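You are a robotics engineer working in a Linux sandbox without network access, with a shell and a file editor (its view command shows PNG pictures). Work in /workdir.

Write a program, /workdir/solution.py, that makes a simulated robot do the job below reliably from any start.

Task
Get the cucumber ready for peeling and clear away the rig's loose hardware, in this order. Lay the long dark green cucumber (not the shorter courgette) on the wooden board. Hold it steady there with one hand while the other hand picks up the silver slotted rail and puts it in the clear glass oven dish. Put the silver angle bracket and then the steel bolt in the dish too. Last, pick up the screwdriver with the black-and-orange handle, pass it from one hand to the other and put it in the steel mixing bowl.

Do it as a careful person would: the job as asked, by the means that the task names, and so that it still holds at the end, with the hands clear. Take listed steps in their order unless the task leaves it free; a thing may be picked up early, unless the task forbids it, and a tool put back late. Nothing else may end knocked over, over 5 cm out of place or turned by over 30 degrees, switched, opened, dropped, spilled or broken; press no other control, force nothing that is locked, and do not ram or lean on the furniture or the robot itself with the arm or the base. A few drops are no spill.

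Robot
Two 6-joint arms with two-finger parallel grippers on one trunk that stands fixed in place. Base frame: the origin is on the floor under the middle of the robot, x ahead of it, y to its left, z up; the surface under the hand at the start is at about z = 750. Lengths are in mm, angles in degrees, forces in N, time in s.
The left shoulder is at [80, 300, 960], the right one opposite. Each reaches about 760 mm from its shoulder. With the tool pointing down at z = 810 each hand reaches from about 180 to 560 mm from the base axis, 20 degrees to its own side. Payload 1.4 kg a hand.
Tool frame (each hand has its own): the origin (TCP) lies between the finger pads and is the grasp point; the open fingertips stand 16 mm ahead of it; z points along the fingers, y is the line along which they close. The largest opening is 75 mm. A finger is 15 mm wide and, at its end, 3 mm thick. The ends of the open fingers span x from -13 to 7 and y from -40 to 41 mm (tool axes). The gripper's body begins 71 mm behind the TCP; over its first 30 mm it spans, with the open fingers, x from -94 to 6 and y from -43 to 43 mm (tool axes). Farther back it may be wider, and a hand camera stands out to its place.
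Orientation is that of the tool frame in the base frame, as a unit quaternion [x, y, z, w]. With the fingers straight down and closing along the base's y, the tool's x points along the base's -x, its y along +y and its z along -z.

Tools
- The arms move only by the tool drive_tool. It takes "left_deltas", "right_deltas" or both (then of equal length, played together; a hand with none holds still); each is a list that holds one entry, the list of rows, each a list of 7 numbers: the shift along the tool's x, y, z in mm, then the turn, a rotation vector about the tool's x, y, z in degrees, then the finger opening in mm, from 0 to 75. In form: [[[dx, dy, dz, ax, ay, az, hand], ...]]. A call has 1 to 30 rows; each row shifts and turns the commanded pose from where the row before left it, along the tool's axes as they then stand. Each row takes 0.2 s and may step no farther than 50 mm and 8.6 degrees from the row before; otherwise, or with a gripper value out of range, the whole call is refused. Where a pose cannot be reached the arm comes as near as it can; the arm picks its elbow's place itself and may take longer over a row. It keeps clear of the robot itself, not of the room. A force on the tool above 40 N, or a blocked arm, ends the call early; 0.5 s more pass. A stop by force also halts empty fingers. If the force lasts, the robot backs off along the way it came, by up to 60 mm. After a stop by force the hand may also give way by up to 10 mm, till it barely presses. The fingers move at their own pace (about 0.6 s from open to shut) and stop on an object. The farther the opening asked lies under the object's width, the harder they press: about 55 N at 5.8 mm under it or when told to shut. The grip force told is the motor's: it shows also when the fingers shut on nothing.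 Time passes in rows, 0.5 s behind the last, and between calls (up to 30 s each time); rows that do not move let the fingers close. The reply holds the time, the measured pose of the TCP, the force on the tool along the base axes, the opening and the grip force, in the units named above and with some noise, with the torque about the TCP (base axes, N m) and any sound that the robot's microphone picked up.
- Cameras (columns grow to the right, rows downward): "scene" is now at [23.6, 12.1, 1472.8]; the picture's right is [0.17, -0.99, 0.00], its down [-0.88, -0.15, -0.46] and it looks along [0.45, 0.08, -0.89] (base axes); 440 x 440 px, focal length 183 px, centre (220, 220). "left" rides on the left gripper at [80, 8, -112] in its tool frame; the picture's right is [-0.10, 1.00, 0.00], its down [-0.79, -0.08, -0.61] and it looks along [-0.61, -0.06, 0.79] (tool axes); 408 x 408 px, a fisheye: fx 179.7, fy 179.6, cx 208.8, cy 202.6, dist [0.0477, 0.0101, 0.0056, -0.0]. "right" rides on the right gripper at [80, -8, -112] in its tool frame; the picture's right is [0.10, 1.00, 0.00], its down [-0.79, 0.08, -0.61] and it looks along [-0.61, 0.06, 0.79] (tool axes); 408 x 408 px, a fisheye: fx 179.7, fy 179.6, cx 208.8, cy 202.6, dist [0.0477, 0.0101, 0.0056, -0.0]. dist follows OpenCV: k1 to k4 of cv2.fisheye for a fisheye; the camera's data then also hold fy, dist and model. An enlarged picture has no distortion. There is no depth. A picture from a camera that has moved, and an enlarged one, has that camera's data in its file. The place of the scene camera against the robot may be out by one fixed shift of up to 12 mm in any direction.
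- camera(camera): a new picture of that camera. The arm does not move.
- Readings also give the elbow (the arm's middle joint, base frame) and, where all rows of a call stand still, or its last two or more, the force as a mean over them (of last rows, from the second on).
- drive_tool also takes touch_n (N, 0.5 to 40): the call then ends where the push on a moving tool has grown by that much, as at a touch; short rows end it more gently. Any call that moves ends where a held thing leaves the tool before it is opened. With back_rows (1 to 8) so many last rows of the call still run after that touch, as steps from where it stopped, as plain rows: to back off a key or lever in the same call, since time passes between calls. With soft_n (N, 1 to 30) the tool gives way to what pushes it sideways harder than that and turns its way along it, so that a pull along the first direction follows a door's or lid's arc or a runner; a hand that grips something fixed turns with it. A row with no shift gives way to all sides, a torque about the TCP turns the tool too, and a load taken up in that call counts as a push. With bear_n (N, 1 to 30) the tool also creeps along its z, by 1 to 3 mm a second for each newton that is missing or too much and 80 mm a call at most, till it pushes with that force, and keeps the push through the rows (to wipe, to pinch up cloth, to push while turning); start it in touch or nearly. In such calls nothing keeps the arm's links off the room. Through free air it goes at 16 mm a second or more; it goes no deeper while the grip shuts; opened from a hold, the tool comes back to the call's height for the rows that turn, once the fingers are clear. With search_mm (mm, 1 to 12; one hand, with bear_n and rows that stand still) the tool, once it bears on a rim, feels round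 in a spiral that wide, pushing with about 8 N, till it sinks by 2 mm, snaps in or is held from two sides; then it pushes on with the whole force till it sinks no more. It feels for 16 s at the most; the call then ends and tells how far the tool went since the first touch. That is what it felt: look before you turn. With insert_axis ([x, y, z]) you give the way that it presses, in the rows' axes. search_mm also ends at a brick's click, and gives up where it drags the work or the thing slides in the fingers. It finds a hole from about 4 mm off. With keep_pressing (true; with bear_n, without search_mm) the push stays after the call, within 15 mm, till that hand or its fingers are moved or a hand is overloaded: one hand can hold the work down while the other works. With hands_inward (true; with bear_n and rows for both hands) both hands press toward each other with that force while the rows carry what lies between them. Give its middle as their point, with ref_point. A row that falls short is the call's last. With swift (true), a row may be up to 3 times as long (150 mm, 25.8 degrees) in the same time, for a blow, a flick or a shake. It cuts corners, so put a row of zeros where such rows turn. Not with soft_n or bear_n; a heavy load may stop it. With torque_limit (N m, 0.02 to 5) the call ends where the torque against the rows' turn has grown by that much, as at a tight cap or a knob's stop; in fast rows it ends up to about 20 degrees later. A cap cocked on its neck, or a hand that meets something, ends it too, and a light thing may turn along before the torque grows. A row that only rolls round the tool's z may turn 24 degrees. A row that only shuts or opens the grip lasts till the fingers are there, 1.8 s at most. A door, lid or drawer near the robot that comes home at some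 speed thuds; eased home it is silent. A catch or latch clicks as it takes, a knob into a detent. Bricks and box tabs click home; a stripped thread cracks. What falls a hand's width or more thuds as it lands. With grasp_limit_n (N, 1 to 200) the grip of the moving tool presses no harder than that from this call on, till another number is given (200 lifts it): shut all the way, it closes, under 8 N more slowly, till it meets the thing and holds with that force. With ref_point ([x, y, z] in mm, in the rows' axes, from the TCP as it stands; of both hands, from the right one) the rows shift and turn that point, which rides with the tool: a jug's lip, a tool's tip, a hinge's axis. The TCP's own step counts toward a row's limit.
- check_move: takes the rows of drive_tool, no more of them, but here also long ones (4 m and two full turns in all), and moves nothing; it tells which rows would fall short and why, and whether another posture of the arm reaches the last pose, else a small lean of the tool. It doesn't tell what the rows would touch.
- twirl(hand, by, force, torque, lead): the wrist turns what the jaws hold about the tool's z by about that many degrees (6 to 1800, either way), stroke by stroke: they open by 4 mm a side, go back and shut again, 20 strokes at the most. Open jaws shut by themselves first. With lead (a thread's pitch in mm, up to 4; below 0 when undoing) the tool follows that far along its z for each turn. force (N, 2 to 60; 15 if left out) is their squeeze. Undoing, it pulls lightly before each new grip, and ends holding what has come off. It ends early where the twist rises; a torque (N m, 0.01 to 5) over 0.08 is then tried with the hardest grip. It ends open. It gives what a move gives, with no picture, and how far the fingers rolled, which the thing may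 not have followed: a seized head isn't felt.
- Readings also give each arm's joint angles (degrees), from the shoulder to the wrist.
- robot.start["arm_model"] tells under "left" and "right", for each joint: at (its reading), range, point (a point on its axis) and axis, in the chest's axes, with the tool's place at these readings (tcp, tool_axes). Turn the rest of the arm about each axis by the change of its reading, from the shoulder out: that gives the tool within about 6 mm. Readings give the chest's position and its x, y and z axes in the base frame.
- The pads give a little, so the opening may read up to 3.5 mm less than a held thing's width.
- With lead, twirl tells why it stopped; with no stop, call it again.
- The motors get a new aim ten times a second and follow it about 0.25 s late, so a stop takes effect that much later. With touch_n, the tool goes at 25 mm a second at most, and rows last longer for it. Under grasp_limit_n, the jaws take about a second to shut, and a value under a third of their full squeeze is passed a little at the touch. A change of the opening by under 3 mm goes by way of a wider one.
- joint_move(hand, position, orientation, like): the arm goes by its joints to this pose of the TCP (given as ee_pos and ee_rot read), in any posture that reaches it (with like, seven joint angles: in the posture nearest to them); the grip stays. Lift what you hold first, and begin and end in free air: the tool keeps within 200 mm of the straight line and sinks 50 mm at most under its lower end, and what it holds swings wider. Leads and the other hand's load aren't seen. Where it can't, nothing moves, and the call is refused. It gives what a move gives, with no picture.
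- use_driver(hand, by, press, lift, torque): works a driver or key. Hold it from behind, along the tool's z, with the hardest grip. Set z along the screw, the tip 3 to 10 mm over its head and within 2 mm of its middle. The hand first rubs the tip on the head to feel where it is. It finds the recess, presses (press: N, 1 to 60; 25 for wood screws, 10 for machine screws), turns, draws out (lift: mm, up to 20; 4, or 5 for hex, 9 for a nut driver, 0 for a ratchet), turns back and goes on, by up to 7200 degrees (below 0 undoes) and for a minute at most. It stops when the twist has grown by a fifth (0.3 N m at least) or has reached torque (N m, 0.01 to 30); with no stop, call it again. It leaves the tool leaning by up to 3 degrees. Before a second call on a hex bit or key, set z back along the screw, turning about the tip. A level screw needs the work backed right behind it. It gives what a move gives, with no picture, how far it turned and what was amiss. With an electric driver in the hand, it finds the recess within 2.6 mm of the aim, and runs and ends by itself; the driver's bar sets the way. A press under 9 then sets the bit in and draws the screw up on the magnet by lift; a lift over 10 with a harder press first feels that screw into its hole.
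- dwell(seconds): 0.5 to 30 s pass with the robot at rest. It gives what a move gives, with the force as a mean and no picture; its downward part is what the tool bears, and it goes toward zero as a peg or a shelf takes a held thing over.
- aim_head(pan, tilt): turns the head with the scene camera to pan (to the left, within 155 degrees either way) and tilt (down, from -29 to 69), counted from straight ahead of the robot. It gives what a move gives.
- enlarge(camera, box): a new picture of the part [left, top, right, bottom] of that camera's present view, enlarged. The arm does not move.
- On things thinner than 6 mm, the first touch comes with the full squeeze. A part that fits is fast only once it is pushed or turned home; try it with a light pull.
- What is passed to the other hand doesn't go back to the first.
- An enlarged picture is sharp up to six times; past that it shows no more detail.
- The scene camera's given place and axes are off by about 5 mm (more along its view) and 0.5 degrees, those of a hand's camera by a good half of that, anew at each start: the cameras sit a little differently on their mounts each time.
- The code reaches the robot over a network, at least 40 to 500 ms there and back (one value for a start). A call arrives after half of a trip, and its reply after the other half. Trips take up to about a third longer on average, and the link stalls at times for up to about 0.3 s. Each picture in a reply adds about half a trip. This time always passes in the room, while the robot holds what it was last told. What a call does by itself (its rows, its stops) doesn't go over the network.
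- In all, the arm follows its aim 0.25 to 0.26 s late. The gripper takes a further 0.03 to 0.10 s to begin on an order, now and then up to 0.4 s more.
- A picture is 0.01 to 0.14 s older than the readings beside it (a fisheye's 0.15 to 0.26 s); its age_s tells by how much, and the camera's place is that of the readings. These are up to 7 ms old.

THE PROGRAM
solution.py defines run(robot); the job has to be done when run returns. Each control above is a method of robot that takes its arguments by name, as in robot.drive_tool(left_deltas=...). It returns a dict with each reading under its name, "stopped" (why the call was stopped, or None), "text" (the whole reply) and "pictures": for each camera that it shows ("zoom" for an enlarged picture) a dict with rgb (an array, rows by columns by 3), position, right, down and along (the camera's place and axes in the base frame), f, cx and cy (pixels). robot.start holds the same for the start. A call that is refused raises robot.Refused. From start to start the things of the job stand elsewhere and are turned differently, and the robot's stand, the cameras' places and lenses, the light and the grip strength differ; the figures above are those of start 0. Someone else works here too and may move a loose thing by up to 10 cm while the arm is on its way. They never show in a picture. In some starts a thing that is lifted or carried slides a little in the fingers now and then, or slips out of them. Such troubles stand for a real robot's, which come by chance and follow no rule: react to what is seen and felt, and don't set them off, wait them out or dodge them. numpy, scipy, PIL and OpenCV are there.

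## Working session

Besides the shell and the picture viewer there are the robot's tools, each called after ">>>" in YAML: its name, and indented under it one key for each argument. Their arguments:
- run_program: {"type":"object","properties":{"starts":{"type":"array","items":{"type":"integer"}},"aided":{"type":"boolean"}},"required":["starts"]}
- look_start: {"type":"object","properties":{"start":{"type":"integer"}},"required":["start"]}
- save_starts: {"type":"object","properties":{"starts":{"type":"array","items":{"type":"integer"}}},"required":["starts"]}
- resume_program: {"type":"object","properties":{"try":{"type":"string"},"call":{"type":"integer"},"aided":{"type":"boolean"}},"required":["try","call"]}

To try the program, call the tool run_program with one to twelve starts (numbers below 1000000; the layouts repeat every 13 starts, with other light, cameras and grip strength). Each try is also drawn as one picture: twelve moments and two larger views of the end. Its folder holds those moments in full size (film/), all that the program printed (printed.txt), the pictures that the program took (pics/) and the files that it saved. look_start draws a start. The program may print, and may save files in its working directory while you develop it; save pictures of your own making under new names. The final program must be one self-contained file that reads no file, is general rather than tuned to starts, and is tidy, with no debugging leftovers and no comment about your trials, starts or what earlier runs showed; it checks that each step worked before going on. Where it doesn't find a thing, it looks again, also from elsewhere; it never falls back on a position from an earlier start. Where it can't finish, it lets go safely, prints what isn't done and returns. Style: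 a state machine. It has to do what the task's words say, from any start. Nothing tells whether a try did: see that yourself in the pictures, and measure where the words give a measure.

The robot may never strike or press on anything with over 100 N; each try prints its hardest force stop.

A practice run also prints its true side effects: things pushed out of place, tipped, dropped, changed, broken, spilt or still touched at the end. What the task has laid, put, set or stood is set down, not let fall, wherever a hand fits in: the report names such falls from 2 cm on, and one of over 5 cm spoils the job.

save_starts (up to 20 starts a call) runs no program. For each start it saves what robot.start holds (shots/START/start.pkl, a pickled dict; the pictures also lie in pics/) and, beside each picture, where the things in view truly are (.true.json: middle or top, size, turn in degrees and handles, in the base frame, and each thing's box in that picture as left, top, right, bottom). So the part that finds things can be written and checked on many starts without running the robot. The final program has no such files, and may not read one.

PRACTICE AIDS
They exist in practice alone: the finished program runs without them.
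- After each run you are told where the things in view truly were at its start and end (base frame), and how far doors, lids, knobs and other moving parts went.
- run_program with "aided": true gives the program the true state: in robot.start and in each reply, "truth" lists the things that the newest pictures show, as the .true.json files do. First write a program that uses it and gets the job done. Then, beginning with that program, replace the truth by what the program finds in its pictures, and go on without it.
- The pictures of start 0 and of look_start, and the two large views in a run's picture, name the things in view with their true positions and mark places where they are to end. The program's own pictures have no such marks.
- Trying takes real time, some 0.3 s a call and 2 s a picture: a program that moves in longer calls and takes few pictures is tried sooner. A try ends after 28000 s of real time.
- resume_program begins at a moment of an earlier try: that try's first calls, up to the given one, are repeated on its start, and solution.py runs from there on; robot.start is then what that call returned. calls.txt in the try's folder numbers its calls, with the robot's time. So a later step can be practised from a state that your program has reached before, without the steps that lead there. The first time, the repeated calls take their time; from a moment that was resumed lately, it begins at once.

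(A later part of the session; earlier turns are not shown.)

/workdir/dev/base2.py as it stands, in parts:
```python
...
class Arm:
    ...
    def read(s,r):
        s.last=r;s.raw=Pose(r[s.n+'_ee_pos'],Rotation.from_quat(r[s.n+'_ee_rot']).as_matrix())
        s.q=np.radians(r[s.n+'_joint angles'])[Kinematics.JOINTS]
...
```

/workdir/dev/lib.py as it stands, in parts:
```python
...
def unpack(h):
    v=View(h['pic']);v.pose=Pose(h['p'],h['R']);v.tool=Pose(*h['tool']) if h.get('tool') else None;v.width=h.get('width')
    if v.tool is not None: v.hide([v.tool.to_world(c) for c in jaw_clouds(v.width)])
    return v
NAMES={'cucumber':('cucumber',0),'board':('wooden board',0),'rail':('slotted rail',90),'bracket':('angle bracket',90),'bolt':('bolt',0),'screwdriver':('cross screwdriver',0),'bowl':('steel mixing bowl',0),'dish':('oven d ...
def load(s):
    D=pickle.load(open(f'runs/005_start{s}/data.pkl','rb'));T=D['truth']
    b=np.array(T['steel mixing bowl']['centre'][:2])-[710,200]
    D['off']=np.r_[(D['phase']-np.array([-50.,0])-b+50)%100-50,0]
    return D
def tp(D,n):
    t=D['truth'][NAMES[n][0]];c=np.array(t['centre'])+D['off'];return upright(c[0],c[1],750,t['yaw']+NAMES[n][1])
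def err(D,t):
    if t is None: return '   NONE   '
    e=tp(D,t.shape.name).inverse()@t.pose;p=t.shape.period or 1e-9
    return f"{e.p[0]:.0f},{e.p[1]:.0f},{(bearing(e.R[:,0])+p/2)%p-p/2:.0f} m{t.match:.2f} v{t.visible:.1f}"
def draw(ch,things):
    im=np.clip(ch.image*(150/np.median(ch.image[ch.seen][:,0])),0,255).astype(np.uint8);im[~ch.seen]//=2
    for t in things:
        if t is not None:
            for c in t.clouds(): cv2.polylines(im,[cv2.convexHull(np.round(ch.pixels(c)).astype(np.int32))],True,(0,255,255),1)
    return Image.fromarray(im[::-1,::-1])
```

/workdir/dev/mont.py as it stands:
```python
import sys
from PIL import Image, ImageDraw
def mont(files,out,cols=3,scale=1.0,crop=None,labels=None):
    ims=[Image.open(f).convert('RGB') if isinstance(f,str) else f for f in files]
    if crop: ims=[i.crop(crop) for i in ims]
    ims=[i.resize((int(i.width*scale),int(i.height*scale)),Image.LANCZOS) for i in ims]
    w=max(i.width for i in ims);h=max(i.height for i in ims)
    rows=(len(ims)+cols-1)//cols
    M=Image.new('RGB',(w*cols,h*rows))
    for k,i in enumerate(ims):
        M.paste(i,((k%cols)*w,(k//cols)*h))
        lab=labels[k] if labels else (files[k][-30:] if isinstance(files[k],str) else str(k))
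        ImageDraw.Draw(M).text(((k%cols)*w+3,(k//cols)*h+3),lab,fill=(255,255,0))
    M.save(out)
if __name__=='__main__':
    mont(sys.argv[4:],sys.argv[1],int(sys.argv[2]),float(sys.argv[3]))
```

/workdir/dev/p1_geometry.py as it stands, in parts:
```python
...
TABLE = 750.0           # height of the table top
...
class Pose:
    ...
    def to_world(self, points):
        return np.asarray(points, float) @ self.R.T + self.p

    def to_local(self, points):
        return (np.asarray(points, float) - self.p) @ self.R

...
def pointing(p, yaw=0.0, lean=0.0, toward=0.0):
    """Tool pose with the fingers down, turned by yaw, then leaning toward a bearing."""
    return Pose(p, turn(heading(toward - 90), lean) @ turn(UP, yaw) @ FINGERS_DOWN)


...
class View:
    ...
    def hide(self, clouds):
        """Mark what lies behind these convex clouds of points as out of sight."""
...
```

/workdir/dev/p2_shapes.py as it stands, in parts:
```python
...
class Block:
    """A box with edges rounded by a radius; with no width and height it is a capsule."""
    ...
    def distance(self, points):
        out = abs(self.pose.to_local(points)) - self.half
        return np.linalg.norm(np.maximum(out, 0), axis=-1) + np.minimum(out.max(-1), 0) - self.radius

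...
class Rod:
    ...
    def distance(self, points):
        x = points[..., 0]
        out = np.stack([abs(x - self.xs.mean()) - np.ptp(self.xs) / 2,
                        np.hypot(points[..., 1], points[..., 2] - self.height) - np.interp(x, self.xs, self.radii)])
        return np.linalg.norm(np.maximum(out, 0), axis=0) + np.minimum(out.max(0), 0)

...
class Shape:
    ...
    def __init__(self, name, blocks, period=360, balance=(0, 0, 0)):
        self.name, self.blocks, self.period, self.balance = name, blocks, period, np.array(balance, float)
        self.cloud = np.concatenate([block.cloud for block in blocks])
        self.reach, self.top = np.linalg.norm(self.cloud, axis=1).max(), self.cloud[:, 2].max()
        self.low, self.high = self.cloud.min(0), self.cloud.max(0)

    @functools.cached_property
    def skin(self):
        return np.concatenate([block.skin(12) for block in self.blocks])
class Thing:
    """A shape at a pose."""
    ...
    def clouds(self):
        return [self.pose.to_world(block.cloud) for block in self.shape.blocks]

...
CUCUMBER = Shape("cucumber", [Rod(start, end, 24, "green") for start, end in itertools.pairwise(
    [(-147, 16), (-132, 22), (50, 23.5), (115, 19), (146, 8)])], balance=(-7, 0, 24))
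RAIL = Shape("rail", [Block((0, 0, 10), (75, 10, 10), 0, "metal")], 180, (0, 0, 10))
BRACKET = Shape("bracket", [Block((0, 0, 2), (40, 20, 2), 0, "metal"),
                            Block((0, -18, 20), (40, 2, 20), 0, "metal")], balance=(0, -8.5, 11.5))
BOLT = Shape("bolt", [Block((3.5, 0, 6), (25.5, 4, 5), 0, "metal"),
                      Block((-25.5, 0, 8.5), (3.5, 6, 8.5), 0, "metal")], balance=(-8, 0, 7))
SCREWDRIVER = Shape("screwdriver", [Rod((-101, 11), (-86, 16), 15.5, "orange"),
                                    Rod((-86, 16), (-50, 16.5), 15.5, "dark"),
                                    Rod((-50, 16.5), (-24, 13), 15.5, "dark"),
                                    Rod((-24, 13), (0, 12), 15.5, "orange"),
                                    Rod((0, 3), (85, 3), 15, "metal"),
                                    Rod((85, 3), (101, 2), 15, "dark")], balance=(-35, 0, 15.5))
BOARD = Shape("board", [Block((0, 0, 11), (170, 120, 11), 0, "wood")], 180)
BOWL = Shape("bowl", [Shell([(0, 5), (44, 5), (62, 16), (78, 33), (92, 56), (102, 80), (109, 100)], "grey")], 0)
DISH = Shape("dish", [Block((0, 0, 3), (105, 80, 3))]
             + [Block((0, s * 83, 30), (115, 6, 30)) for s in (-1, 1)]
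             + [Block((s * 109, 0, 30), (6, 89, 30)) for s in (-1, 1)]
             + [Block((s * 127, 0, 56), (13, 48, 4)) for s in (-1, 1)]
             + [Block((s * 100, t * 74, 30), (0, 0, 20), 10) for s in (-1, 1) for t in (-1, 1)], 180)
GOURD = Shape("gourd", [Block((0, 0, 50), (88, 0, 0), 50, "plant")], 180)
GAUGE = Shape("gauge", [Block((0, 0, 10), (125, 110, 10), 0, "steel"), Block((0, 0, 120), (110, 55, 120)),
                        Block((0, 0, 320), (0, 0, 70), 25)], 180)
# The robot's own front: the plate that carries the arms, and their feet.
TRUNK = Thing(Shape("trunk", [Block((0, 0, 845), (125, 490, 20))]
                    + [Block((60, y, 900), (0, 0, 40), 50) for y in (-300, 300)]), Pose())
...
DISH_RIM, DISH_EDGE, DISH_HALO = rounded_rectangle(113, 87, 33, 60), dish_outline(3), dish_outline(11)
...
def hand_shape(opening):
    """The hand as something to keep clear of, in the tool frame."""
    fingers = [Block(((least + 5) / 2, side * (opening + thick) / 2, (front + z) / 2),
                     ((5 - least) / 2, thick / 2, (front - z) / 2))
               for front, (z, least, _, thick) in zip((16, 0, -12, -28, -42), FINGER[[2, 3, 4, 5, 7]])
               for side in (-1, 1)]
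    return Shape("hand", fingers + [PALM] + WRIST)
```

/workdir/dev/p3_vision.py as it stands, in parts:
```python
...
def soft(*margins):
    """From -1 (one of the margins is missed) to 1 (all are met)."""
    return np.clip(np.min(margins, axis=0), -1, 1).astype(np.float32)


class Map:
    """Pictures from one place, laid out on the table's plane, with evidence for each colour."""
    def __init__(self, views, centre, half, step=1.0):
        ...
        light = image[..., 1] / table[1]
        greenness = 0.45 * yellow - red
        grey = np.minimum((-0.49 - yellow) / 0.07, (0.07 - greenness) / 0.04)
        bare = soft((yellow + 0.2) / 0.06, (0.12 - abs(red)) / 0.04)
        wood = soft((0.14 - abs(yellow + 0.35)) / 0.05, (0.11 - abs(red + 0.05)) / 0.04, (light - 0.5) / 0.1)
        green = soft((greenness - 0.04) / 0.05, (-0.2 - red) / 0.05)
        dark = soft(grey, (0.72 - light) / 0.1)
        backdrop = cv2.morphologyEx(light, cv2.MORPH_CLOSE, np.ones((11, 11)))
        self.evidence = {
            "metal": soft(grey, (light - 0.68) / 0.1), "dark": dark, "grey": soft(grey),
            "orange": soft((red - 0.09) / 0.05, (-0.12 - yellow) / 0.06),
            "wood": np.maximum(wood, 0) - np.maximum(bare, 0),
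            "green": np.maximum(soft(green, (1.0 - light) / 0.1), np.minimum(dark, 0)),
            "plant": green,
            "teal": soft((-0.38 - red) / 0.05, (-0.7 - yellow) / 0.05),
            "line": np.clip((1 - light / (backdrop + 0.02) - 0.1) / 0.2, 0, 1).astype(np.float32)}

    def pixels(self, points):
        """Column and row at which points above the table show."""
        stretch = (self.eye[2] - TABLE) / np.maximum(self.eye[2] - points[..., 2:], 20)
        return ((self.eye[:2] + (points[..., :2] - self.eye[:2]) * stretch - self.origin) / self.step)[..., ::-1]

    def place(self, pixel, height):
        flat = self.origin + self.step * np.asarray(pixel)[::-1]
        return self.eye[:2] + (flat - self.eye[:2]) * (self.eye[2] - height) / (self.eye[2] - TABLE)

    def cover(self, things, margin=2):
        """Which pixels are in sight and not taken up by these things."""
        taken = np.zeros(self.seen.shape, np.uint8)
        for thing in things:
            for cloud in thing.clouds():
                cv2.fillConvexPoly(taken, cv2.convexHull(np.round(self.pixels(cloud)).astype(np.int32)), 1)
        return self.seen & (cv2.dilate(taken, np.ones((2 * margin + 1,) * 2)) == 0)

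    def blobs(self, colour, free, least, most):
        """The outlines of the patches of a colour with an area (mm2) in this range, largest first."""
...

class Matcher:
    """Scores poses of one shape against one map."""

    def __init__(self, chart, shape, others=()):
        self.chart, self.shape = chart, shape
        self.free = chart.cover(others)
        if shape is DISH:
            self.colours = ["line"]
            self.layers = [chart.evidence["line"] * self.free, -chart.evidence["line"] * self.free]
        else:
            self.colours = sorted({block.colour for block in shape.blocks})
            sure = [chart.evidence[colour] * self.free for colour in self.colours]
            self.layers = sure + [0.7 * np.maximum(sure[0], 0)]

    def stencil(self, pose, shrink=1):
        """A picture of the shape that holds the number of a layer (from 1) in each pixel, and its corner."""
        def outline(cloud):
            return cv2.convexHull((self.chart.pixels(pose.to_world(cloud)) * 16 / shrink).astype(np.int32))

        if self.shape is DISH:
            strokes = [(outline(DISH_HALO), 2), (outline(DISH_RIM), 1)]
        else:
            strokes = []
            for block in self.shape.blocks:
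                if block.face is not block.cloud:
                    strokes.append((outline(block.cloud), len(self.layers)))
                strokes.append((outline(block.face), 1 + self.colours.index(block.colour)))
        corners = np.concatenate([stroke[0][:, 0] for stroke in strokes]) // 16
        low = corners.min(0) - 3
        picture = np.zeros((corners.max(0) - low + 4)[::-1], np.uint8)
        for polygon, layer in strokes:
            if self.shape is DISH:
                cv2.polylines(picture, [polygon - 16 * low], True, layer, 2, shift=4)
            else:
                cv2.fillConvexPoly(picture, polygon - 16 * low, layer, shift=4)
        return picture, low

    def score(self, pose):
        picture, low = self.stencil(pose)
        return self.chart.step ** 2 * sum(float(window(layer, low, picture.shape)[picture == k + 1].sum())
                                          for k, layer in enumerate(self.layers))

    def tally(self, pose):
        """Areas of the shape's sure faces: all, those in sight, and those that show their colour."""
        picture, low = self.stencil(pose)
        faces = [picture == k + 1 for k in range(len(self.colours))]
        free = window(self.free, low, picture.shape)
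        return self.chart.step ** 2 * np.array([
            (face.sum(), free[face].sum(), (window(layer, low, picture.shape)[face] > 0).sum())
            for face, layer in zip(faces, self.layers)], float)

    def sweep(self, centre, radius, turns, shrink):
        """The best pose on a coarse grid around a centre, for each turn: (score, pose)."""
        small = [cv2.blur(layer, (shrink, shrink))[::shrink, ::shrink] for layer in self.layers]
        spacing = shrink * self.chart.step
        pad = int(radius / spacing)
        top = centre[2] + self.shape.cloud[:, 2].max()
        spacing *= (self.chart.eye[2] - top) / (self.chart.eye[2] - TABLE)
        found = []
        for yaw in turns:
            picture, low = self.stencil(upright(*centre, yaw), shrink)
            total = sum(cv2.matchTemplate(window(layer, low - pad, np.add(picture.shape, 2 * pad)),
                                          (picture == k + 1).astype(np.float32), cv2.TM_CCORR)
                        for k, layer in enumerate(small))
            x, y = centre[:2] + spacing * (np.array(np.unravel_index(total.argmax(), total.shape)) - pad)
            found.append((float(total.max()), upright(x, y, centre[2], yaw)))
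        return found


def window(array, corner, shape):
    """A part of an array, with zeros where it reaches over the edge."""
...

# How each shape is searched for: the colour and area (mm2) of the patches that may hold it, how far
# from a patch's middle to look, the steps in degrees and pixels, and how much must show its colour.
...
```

```bash
cd /workdir && python - <<'E'
s=open('dev/p2_shapes.py').read()
s=s.replace('Block((0, 0, 845), (125, 490, 20))','Block((20, 0, 840), (150, 450, 16))')
open('dev/p2_shapes.py','w').write(s)
s=open('dev/p3_vision.py').read()
a=s.index('        self.evidence = {');b=s.index('    def pixels(')
s=s[:a]+'''        metal = soft(grey, (light - 0.68) / 0.1)
        teal = soft((-0.38 - red) / 0.05, (-0.7 - yellow) / 0.05)
        self.evidence = {
            "metal": metal, "dark": dark, "grey": soft(grey), "teal": teal, "steel": np.maximum(teal, metal),
            "orange": soft((red - 0.09) / 0.05, (-0.12 - yellow) / 0.06),
            "wood": np.maximum(wood, 0) - np.maximum(bare, 0),
            "green": np.maximum(soft(green, (1.0 - light) / 0.1), np.minimum(dark, 0)),
            "plant": soft(green, (light - 0.6) / 0.1),
            "line": np.clip((1 - light / (backdrop + 0.02) - 0.08) / 0.12, 0, 1).astype(np.float32)}

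'''+s[b:]
a=s.index('class Matcher:');b=s.index('    def sweep(')
s=s[:a]+'''class Matcher:
    """Scores poses of one shape against one map.

    There is a layer of evidence for each coloured block, and a last one for what surrounds it."""

    def __init__(self, chart, shape, others=()):
        self.chart, self.shape = chart, shape
        self.free = chart.cover(others)
        self.blocks = [block for block in shape.blocks if block.colour]
        if shape is DISH:
            self.layers = [chart.evidence["line"] * self.free, -0.5 * chart.evidence["line"] * self.free]
        else:
            self.layers = [chart.evidence[block.colour] * self.free for block in self.blocks]
            self.layers.append(0.7 * np.maximum(self.layers[0], 0))

    def stencil(self, pose, shrink=1):
        """A picture of the shape that holds the number of a layer (from 1) in each pixel, and its corner."""
        def outline(cloud):
            return cv2.convexHull((self.chart.pixels(pose.to_world(cloud)) * 16 / shrink).astype(np.int32))

        if self.shape is DISH:
            patches = [(outline(DISH_HALO), 2), (outline(DISH_EDGE), 0)]
        else:
            eye = pose.to_local(self.chart.eye)
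            far_first = sorted(enumerate(self.blocks, 1), key=lambda item: -item[1].distance(eye))
            patches = [(outline(b.cloud), len(self.layers)) for b in self.blocks if b.face is not b.cloud]
            patches += [(outline(block.face), layer) for layer, block in far_first]
        corners = np.concatenate([patch[0][:, 0] for patch in patches]) // 16
        low = corners.min(0) - 10
        picture = np.zeros((corners.max(0) - low + 11)[::-1], np.uint8)
        for polygon, layer in patches:
            cv2.fillConvexPoly(picture, polygon - 16 * low, layer, shift=4)
        if self.shape is DISH:
            cv2.polylines(picture, [outline(DISH_RIM) - 16 * low], True, 1, 2 if shrink == 1 else 1, shift=4)
        return picture, low

    def score(self, pose):
        picture, low = self.stencil(pose)
        return self.chart.step ** 2 * sum(float(window(layer, low, picture.shape)[picture == k].sum())
                                          for k, layer in enumerate(self.layers, 1))

    def tally(self, pose):
        """For each block and then for a ring around the shape: the area, how much of it is in sight,
        and how much shows the colour."""
        picture, low = self.stencil(pose)
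        ring = cv2.dilate(picture, np.ones((19, 19))) > 0
        ring &= (cv2.dilate(picture, np.ones((7, 7))) == 0) & (self.shape is not DISH)
        parts = [picture == k for k in range(1, len(self.layers))] + [ring]
        free = window(self.free, low, picture.shape)
        return self.chart.step ** 2 * np.array([
            (part.sum(), free[part].sum(), (window(layer, low, picture.shape)[part] > 0).sum())
            for part, layer in zip(parts, self.layers)], float)

'''+s[b:]
s=s.replace('''        top = centre[2] + self.shape.cloud[:, 2].max()
''','''        top = centre[2] + self.shape.rise
''')
s=s.replace('''(picture == k + 1).astype(np.float32), cv2.TM_CCORR)
                        for k, layer in enumerate(small))''','''(picture == k).astype(np.float32), cv2.TM_CCORR)
                        for k, layer in enumerate(small, 1))''')
a=s.index('# How each shape is searched for')
s=s[:a]+'''def judge(matchers, pose):
    """How much of a shape at this pose is in sight, and how well that looks like it (both 0 to 1)."""
    tallies = np.array([matcher.tally(pose) for matcher in matchers])
    in_sight = (tallies[:, :-1, 1].sum(1) / tallies[:, :-1, 0].sum(1)).max()
    _, shown, coloured = tallies.sum(0).T
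    share = coloured / np.maximum(shown, 1)
    weight = np.sqrt(shown[:-1]) + 1e-6
    return in_sight, np.average(share[:-1], weights=weight) - max(0.0, share[-1] - 0.3)


# How each shape is searched for: the colour and area (mm2) of the patches that may hold it, how far
# from a patch's middle to look, the steps in degrees and pixels, and how well it must match.
Search = collections.namedtuple("Search", "colour least most radius turn shrink match")
SEARCH = {
    BOARD: Search("wood", 15000, 150000, 90, 6, 6, 0.7),
    BOWL: Search(None, 0, 0, 0, 1, 5, 0.8),
    DISH: Search(None, 0, 0, 0, 3, 3, 0.55),
    GAUGE: Search("teal", 2500, 150000, 120, 15, 6, 0.5),
    GOURD: Search("plant", 4000, 60000, 90, 10, 6, 0.65),
    CUCUMBER: Search("green", 2500, 30000, 90, 6, 4, 0.72),
    SCREWDRIVER: Search("orange", 90, 2500, 110, 8, 2, 0.5),
    RAIL: Search("metal", 700, 16000, 70, 6, 2, 0.72),
    BRACKET: Search("metal", 500, 16000, 50, 10, 2, 0.68),
    BOLT: Search("metal", 110, 1800, 30, 10, 1, 0.6),
}


def locate(matchers, ground, centre, radius, in_sight):
    """The pose of a shape, if enough of it shows within the radius of the centre, else None.

    ground gives the height of what a thing would rest on at a place."""
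    shape = matchers[0].shape
    search = SEARCH[shape]
    turns = np.arange(0, shape.period or 1, search.turn)
    leads = []
    for matcher in matchers:
        chart, seeds, span = matcher.chart, [centre[:2]], radius
        if search.colour:
            span = search.radius
            seeds = [chart.place(cv2.minAreaRect(blob)[0], TABLE + shape.rise)
                     for blob in chart.blobs(search.colour, matcher.free, search.least, search.most)]
            seeds = [seed for seed in seeds if np.linalg.norm(seed - centre[:2]) < radius + span][:6]
        for seed in seeds:
            found = matcher.sweep(np.r_[seed, ground(seed)], span, turns, search.shrink)
            found.sort(key=lambda lead: -lead[0])
            reverse = [lead for lead in found if lead[1].R[:, 0] @ found[0][1].R[:, 0] < 0]
            leads += [found[0][1]] + [lead[1] for lead in reverse[:shape.period == 360]]
    leads.sort(key=lambda lead: -sum(matcher.score(lead) for matcher in matchers))
    for _, pose in sorted((polish(matchers, lead) for lead in leads[:4]), key=lambda lead: -lead[0]):
        shown, match = judge(matchers, pose)
        if shown > in_sight and match > search.match and np.linalg.norm(pose.p[:2] - centre[:2]) < radius:
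            return pose
    return None
'''
open('dev/p3_vision.py','w').write(s)
s=open('dev/p2_shapes.py').read()
s=s.replace('''        self.reach, self.top = np.linalg.norm(self.cloud, axis=1).max(), self.cloud[:, 2].max()
        self.low, self.high = self.cloud.min(0), self.cloud.max(0)
''','''        self.low, self.high = self.cloud.min(0), self.cloud.max(0)
        self.reach = np.linalg.norm(self.cloud[:, :2], axis=1).max()
        self.rise = max((block.cloud[:, 2].max() for block in blocks if block.colour), default=self.high[2])
''')
open('dev/p2_shapes.py','w').write(s)
E
cat > dev/a5.py <<'E'
import sys; sys.path.insert(0,'dev')
from lib import *
from mont import mont
g=lambda p:750.
ims=[]
NAMES.update(gourd=('bottle gourd',0),gauge=('sizing gauge',90))
def loc(sh,charts,others,c,r,v):
    ms=[Matcher(ch,sh,others) for ch in charts];p=locate(ms,g,np.array(c,float),r,v)
    if p is None: return None
    t=Thing(sh,p);t.visible,t.match=judge(ms,p);return t
for s in (0,1,2,3,6,7,8,10):
    D=load(s);t0=time.time()
    vs=[unpack(t) for t in D['tiles']]
    for v in vs: v.hide(Thing(hand_shape(75),pointing([190,330,950])).clouds()+Thing(hand_shape(75),pointing([230,-450,950])).clouds())
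    ch=Map(vs,(540,0),(400,620));found=[];out=f'{s} '
    for sh,c,r,v in [(BOARD,(400,0),400,.4),(BOWL,(680,200),260,.4),(DISH,(650,-250),260,.4),(GOURD,(350,-500),300,.3),(CUCUMBER,(400,200),600,.85),(SCREWDRIVER,(400,-200),500,.4),(RAIL,(400,-200),500,.4),(BRACKET,(400,-200),500,.4),(BOLT,(400,-200),500,.4)]:
        t=loc(sh,[ch],[f for f in found if f and f.shape.name not in('board','dish')],c,r,v);found.append(t);out+=f'{sh.name[:4]} {err(D,t)}|'
    print(out,round(time.time()-t0,1));out='    hand ';F={f.shape.name:f for f in found if f}
    if s==8: draw(ch,found).save('view/b.png')
    for h in D['hand']:
        n={v[0]:k for k,v in NAMES.items()}.get(h['tag'])
        if h['tag']=='home' and h['n']=='left':
            hc=Map([unpack(h['fish'])],(400,400),400,1.5)
            out+=f'HOME cuc {err(D,loc(CUCUMBER,[hc],[],(400,300),500,.85))} gau {err(D,loc(GAUGE,[hc],[],(350,600),300,.4))}|'
        if not n or n=='gourd': continue
        sh=globals()[n.upper()];c=tp(D,n).p
        hc=Map([unpack(h['fish']),unpack(h['zoom'])],c,200)
        t=loc(sh,[hc],[f for k,f in F.items() if k not in('board','dish',n)],c,120,.4);out+=f'{n[:4]} {err(D,t)}|'
    print(out)
E
python dev/a5.py
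```

```text
0 boar 2,-1,0 m0.98 v1.0|bowl 2,1,0 m1.00 v0.9|dish 2,5,-0 m0.75 v1.0|gour -11,0,2 m0.95 v0.4|cucu    NONE   |scre 1,-2,-2 m0.73 v1.0|rail 2,0,0 m0.98 v1.0|brac -0,0,0 m0.94 v0.8|bolt 1,-0,-1 m0.70 v1.0| 4.1
    hand rail -0,1,0 m0.97 v0.9|brac 0,-0,0 m0.97 v0.8|bolt 1,0,3 m0.83 v1.0|scre -0,-1,0 m0.72 v1.0|HOME cuc 2,0,-0 m0.80 v1.0 gau 1,-3,0 m0.98 v0.8|cucu -13,1,0 m0.92 v0.9|
1 boar 3,-0,0 m0.99 v1.0|bowl 1,-0,0 m1.00 v1.0|dish 0,5,0 m0.73 v1.0|gour    NONE   |cucu    NONE   |scre 0,-2,-3 m0.70 v1.0|rail 1,-1,0 m0.98 v1.0|brac -0,1,0 m0.88 v1.0|bolt 1,1,3 m0.72 v1.0| 3.5
    hand rail 6,-1,-0 m0.92 v1.0|brac 1,-1,0 m0.92 v1.0|bolt 0,0,0 m0.78 v1.0|scre 0,-1,-0 m0.68 v1.0|HOME cuc -2,0,1 m0.83 v1.0 gau 3,-1,0 m0.99 v0.6|cucu -20,-1,-180 m0.88 v1.0|
2 boar 3,-0,0 m0.98 v1.0|bowl 1,-0,0 m1.00 v1.0|dish -1,-12,0 m0.79 v1.0|gour -12,0,1 m0.94 v0.8|cucu -236,-453,58 m0.81 v0.9|scre -2,0,-1 m0.63 v1.0|rail 2,-0,0 m0.98 v1.0|brac -0,-0,0 m0.95 v1.0|bolt 1,2,2 m0.82 v1.0| 3.0
    hand rail 3,1,0 m0.90 v1.0|brac 0,-0,0 m0.94 v1.0|bolt -4,0,-178 m0.70 v1.0|scre -3,1,-2 m0.62 v1.0|HOME cuc 6,1,0 m0.91 v0.9 gau 0,-5,-0 m0.99 v0.5|cucu -9,0,-180 m0.90 v0.9|
3 boar -2,-0,0 m0.98 v1.0|bowl 1,0,0 m1.00 v1.0|dish 0,12,-0 m0.76 v1.0|gour    NONE   |cucu 323,279,-146 m0.79 v0.9|scre 1,-1,-2 m0.73 v1.0|rail 1,-0,0 m0.99 v1.0|brac 1,2,5 m0.76 v1.0|bolt 1,-0,0 m0.75 v1.0| 4.6
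    hand rail 1,0,0 m0.94 v1.0|brac 0,0,0 m0.91 v1.0|bolt -0,0,0 m0.73 v1.0|scre 0,-1,-1 m0.66 v1.0|HOME cuc 3,-0,-2 m0.81 v1.0 gau -2,-7,0 m0.94 v0.9|cucu -13,1,-0 m0.93 v0.9|
6 boar 1,2,0 m0.95 v1.0|bowl 1,-0,0 m1.00 v1.0|dish 0,12,0 m0.74 v1.0|gour -8,1,1 m0.96 v0.6|cucu    NONE   |scre 1,-1,-1 m0.73 v1.0|rail 1,-0,0 m0.98 v1.0|brac 0,-0,0 m0.96 v0.9|bolt 0,-1,1 m0.71 v1.0| 2.8
    hand rail 0,-0,0 m0.96 v0.9|brac -0,-1,0 m0.96 v0.8|bolt 2,0,4 m0.71 v1.0|scre -1,-1,-1 m0.67 v1.0|HOME cuc    NONE    gau    NONE   |cucu -14,1,1 m0.92 v0.9|
7 boar 3,-1,-0 m0.90 v1.0|bowl 1,1,0 m1.00 v1.0|dish -3,-5,0 m0.68 v1.0|gour    NONE   |cucu -209,-385,55 m0.73 v1.0|scre 0,-1,-2 m0.68 v1.0|rail 2,0,0 m0.95 v1.0|brac 0,0,0 m0.95 v0.8|bolt -1,1,3 m0.68 v1.0| 4.0
    hand rail -0,0,0 m0.96 v0.9|brac -1,0,-0 m0.96 v0.8|bolt 1,0,0 m0.73 v1.0|scre -0,-1,-0 m0.66 v1.0|HOME cuc -0,0,1 m0.83 v1.0 gau 1,-2,0 m0.99 v0.6|cucu -14,1,-179 m0.88 v1.0|
8 boar 3,-1,-0 m0.96 v1.0|bowl 1,-0,0 m1.00 v1.0|dish -3,-5,0 m0.71 v1.0|gour    NONE   |cucu 4,1,-1 m0.88 v1.0|scre -190,79,101 m0.66 v0.6|rail 1,-0,0 m0.96 v1.0|brac    NONE   |bolt 1,-0,-1 m0.67 v1.0| 3.8
    hand rail 0,1,0 m0.95 v1.0|brac -0,-0,0 m0.94 v1.0|bolt 1,-0,2 m0.76 v1.0|scre -3,1,0 m0.59 v1.0|HOME cuc -9,1,0 m0.88 v1.0 gau -0,-2,0 m0.99 v0.6|cucu -16,2,0 m0.91 v0.9|
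10 boar -3,0,-0 m0.98 v1.0|bowl 1,1,0 m1.00 v1.0|dish -1,11,2 m0.65 v1.0|gour -10,1,1 m0.96 v0.6|cucu    NONE   |scre -2,1,0 m0.60 v1.0|rail 2,0,0 m0.98 v1.0|brac 1,-0,0 m0.95 v0.9|bolt 1,0,4 m0.72 v1.0| 4.0
    hand rail 2,0,-0 m0.95 v0.9|brac -1,0,0 m0.95 v0.8|bolt 1,0,2 m0.72 v1.0|scre -3,0,-1 m0.61 v1.0|HOME cuc 2,1,0 m0.81 v1.0 gau    NONE   |cucu 6,1,0 m0.90 v0.9|
```

```bash
cd /workdir && cat > dev/a10.py <<'E'
import sys; sys.path.insert(0,'dev')
from lib import *
from mont import mont
ims=[]
def ev(ch,k): 
    e=ch.evidence[k];return Image.fromarray((np.stack([np.clip(-e,0,1),np.clip(e,0,1),~ch.seen*.5],-1)*255).astype(np.uint8)[::-1,::-1])
for s,n,k,half in ((3,'dish','line',170),(8,'screwdriver','orange',170)):
    D=load(s);vs=[unpack(t) for t in D['tiles']];P=tp(D,n)
    ch=Map(vs,P.p+[30,0,0],half);ims+=[draw(ch,[]),ev(ch,k)]
    if n=='dish':
        pic,low=Matcher(ch,DISH).stencil(P);a=np.array(ims[-1])[::-1,::-1].copy();a[...,0]=(window(pic,-low,a.shape[:2])==1)*255;a[...,2]=(window(pic,-low,a.shape[:2])==2)*255;ims[-1]=Image.fromarray(a[::-1,::-1])
D=load(6);h=[h for h in D['hand'] if h['tag']=='home'][1];ch=Map([unpack(h['fish'])],(400,450),340,2);ims+=[draw(ch,[]),ev(ch,'green')]
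D=load(3);h=[h for h in D['hand'] if h['tag']=='cucumber'][0];P=tp(D,'cucumber');ch=Map([unpack(h['fish'])],P.p,170);ims+=[draw(ch,[Thing(CUCUMBER,P)]),ev(ch,'green')]
mont(ims,'view/a.png',4,1.1)
E
python dev/a10.py
```

```text
(no output)
```

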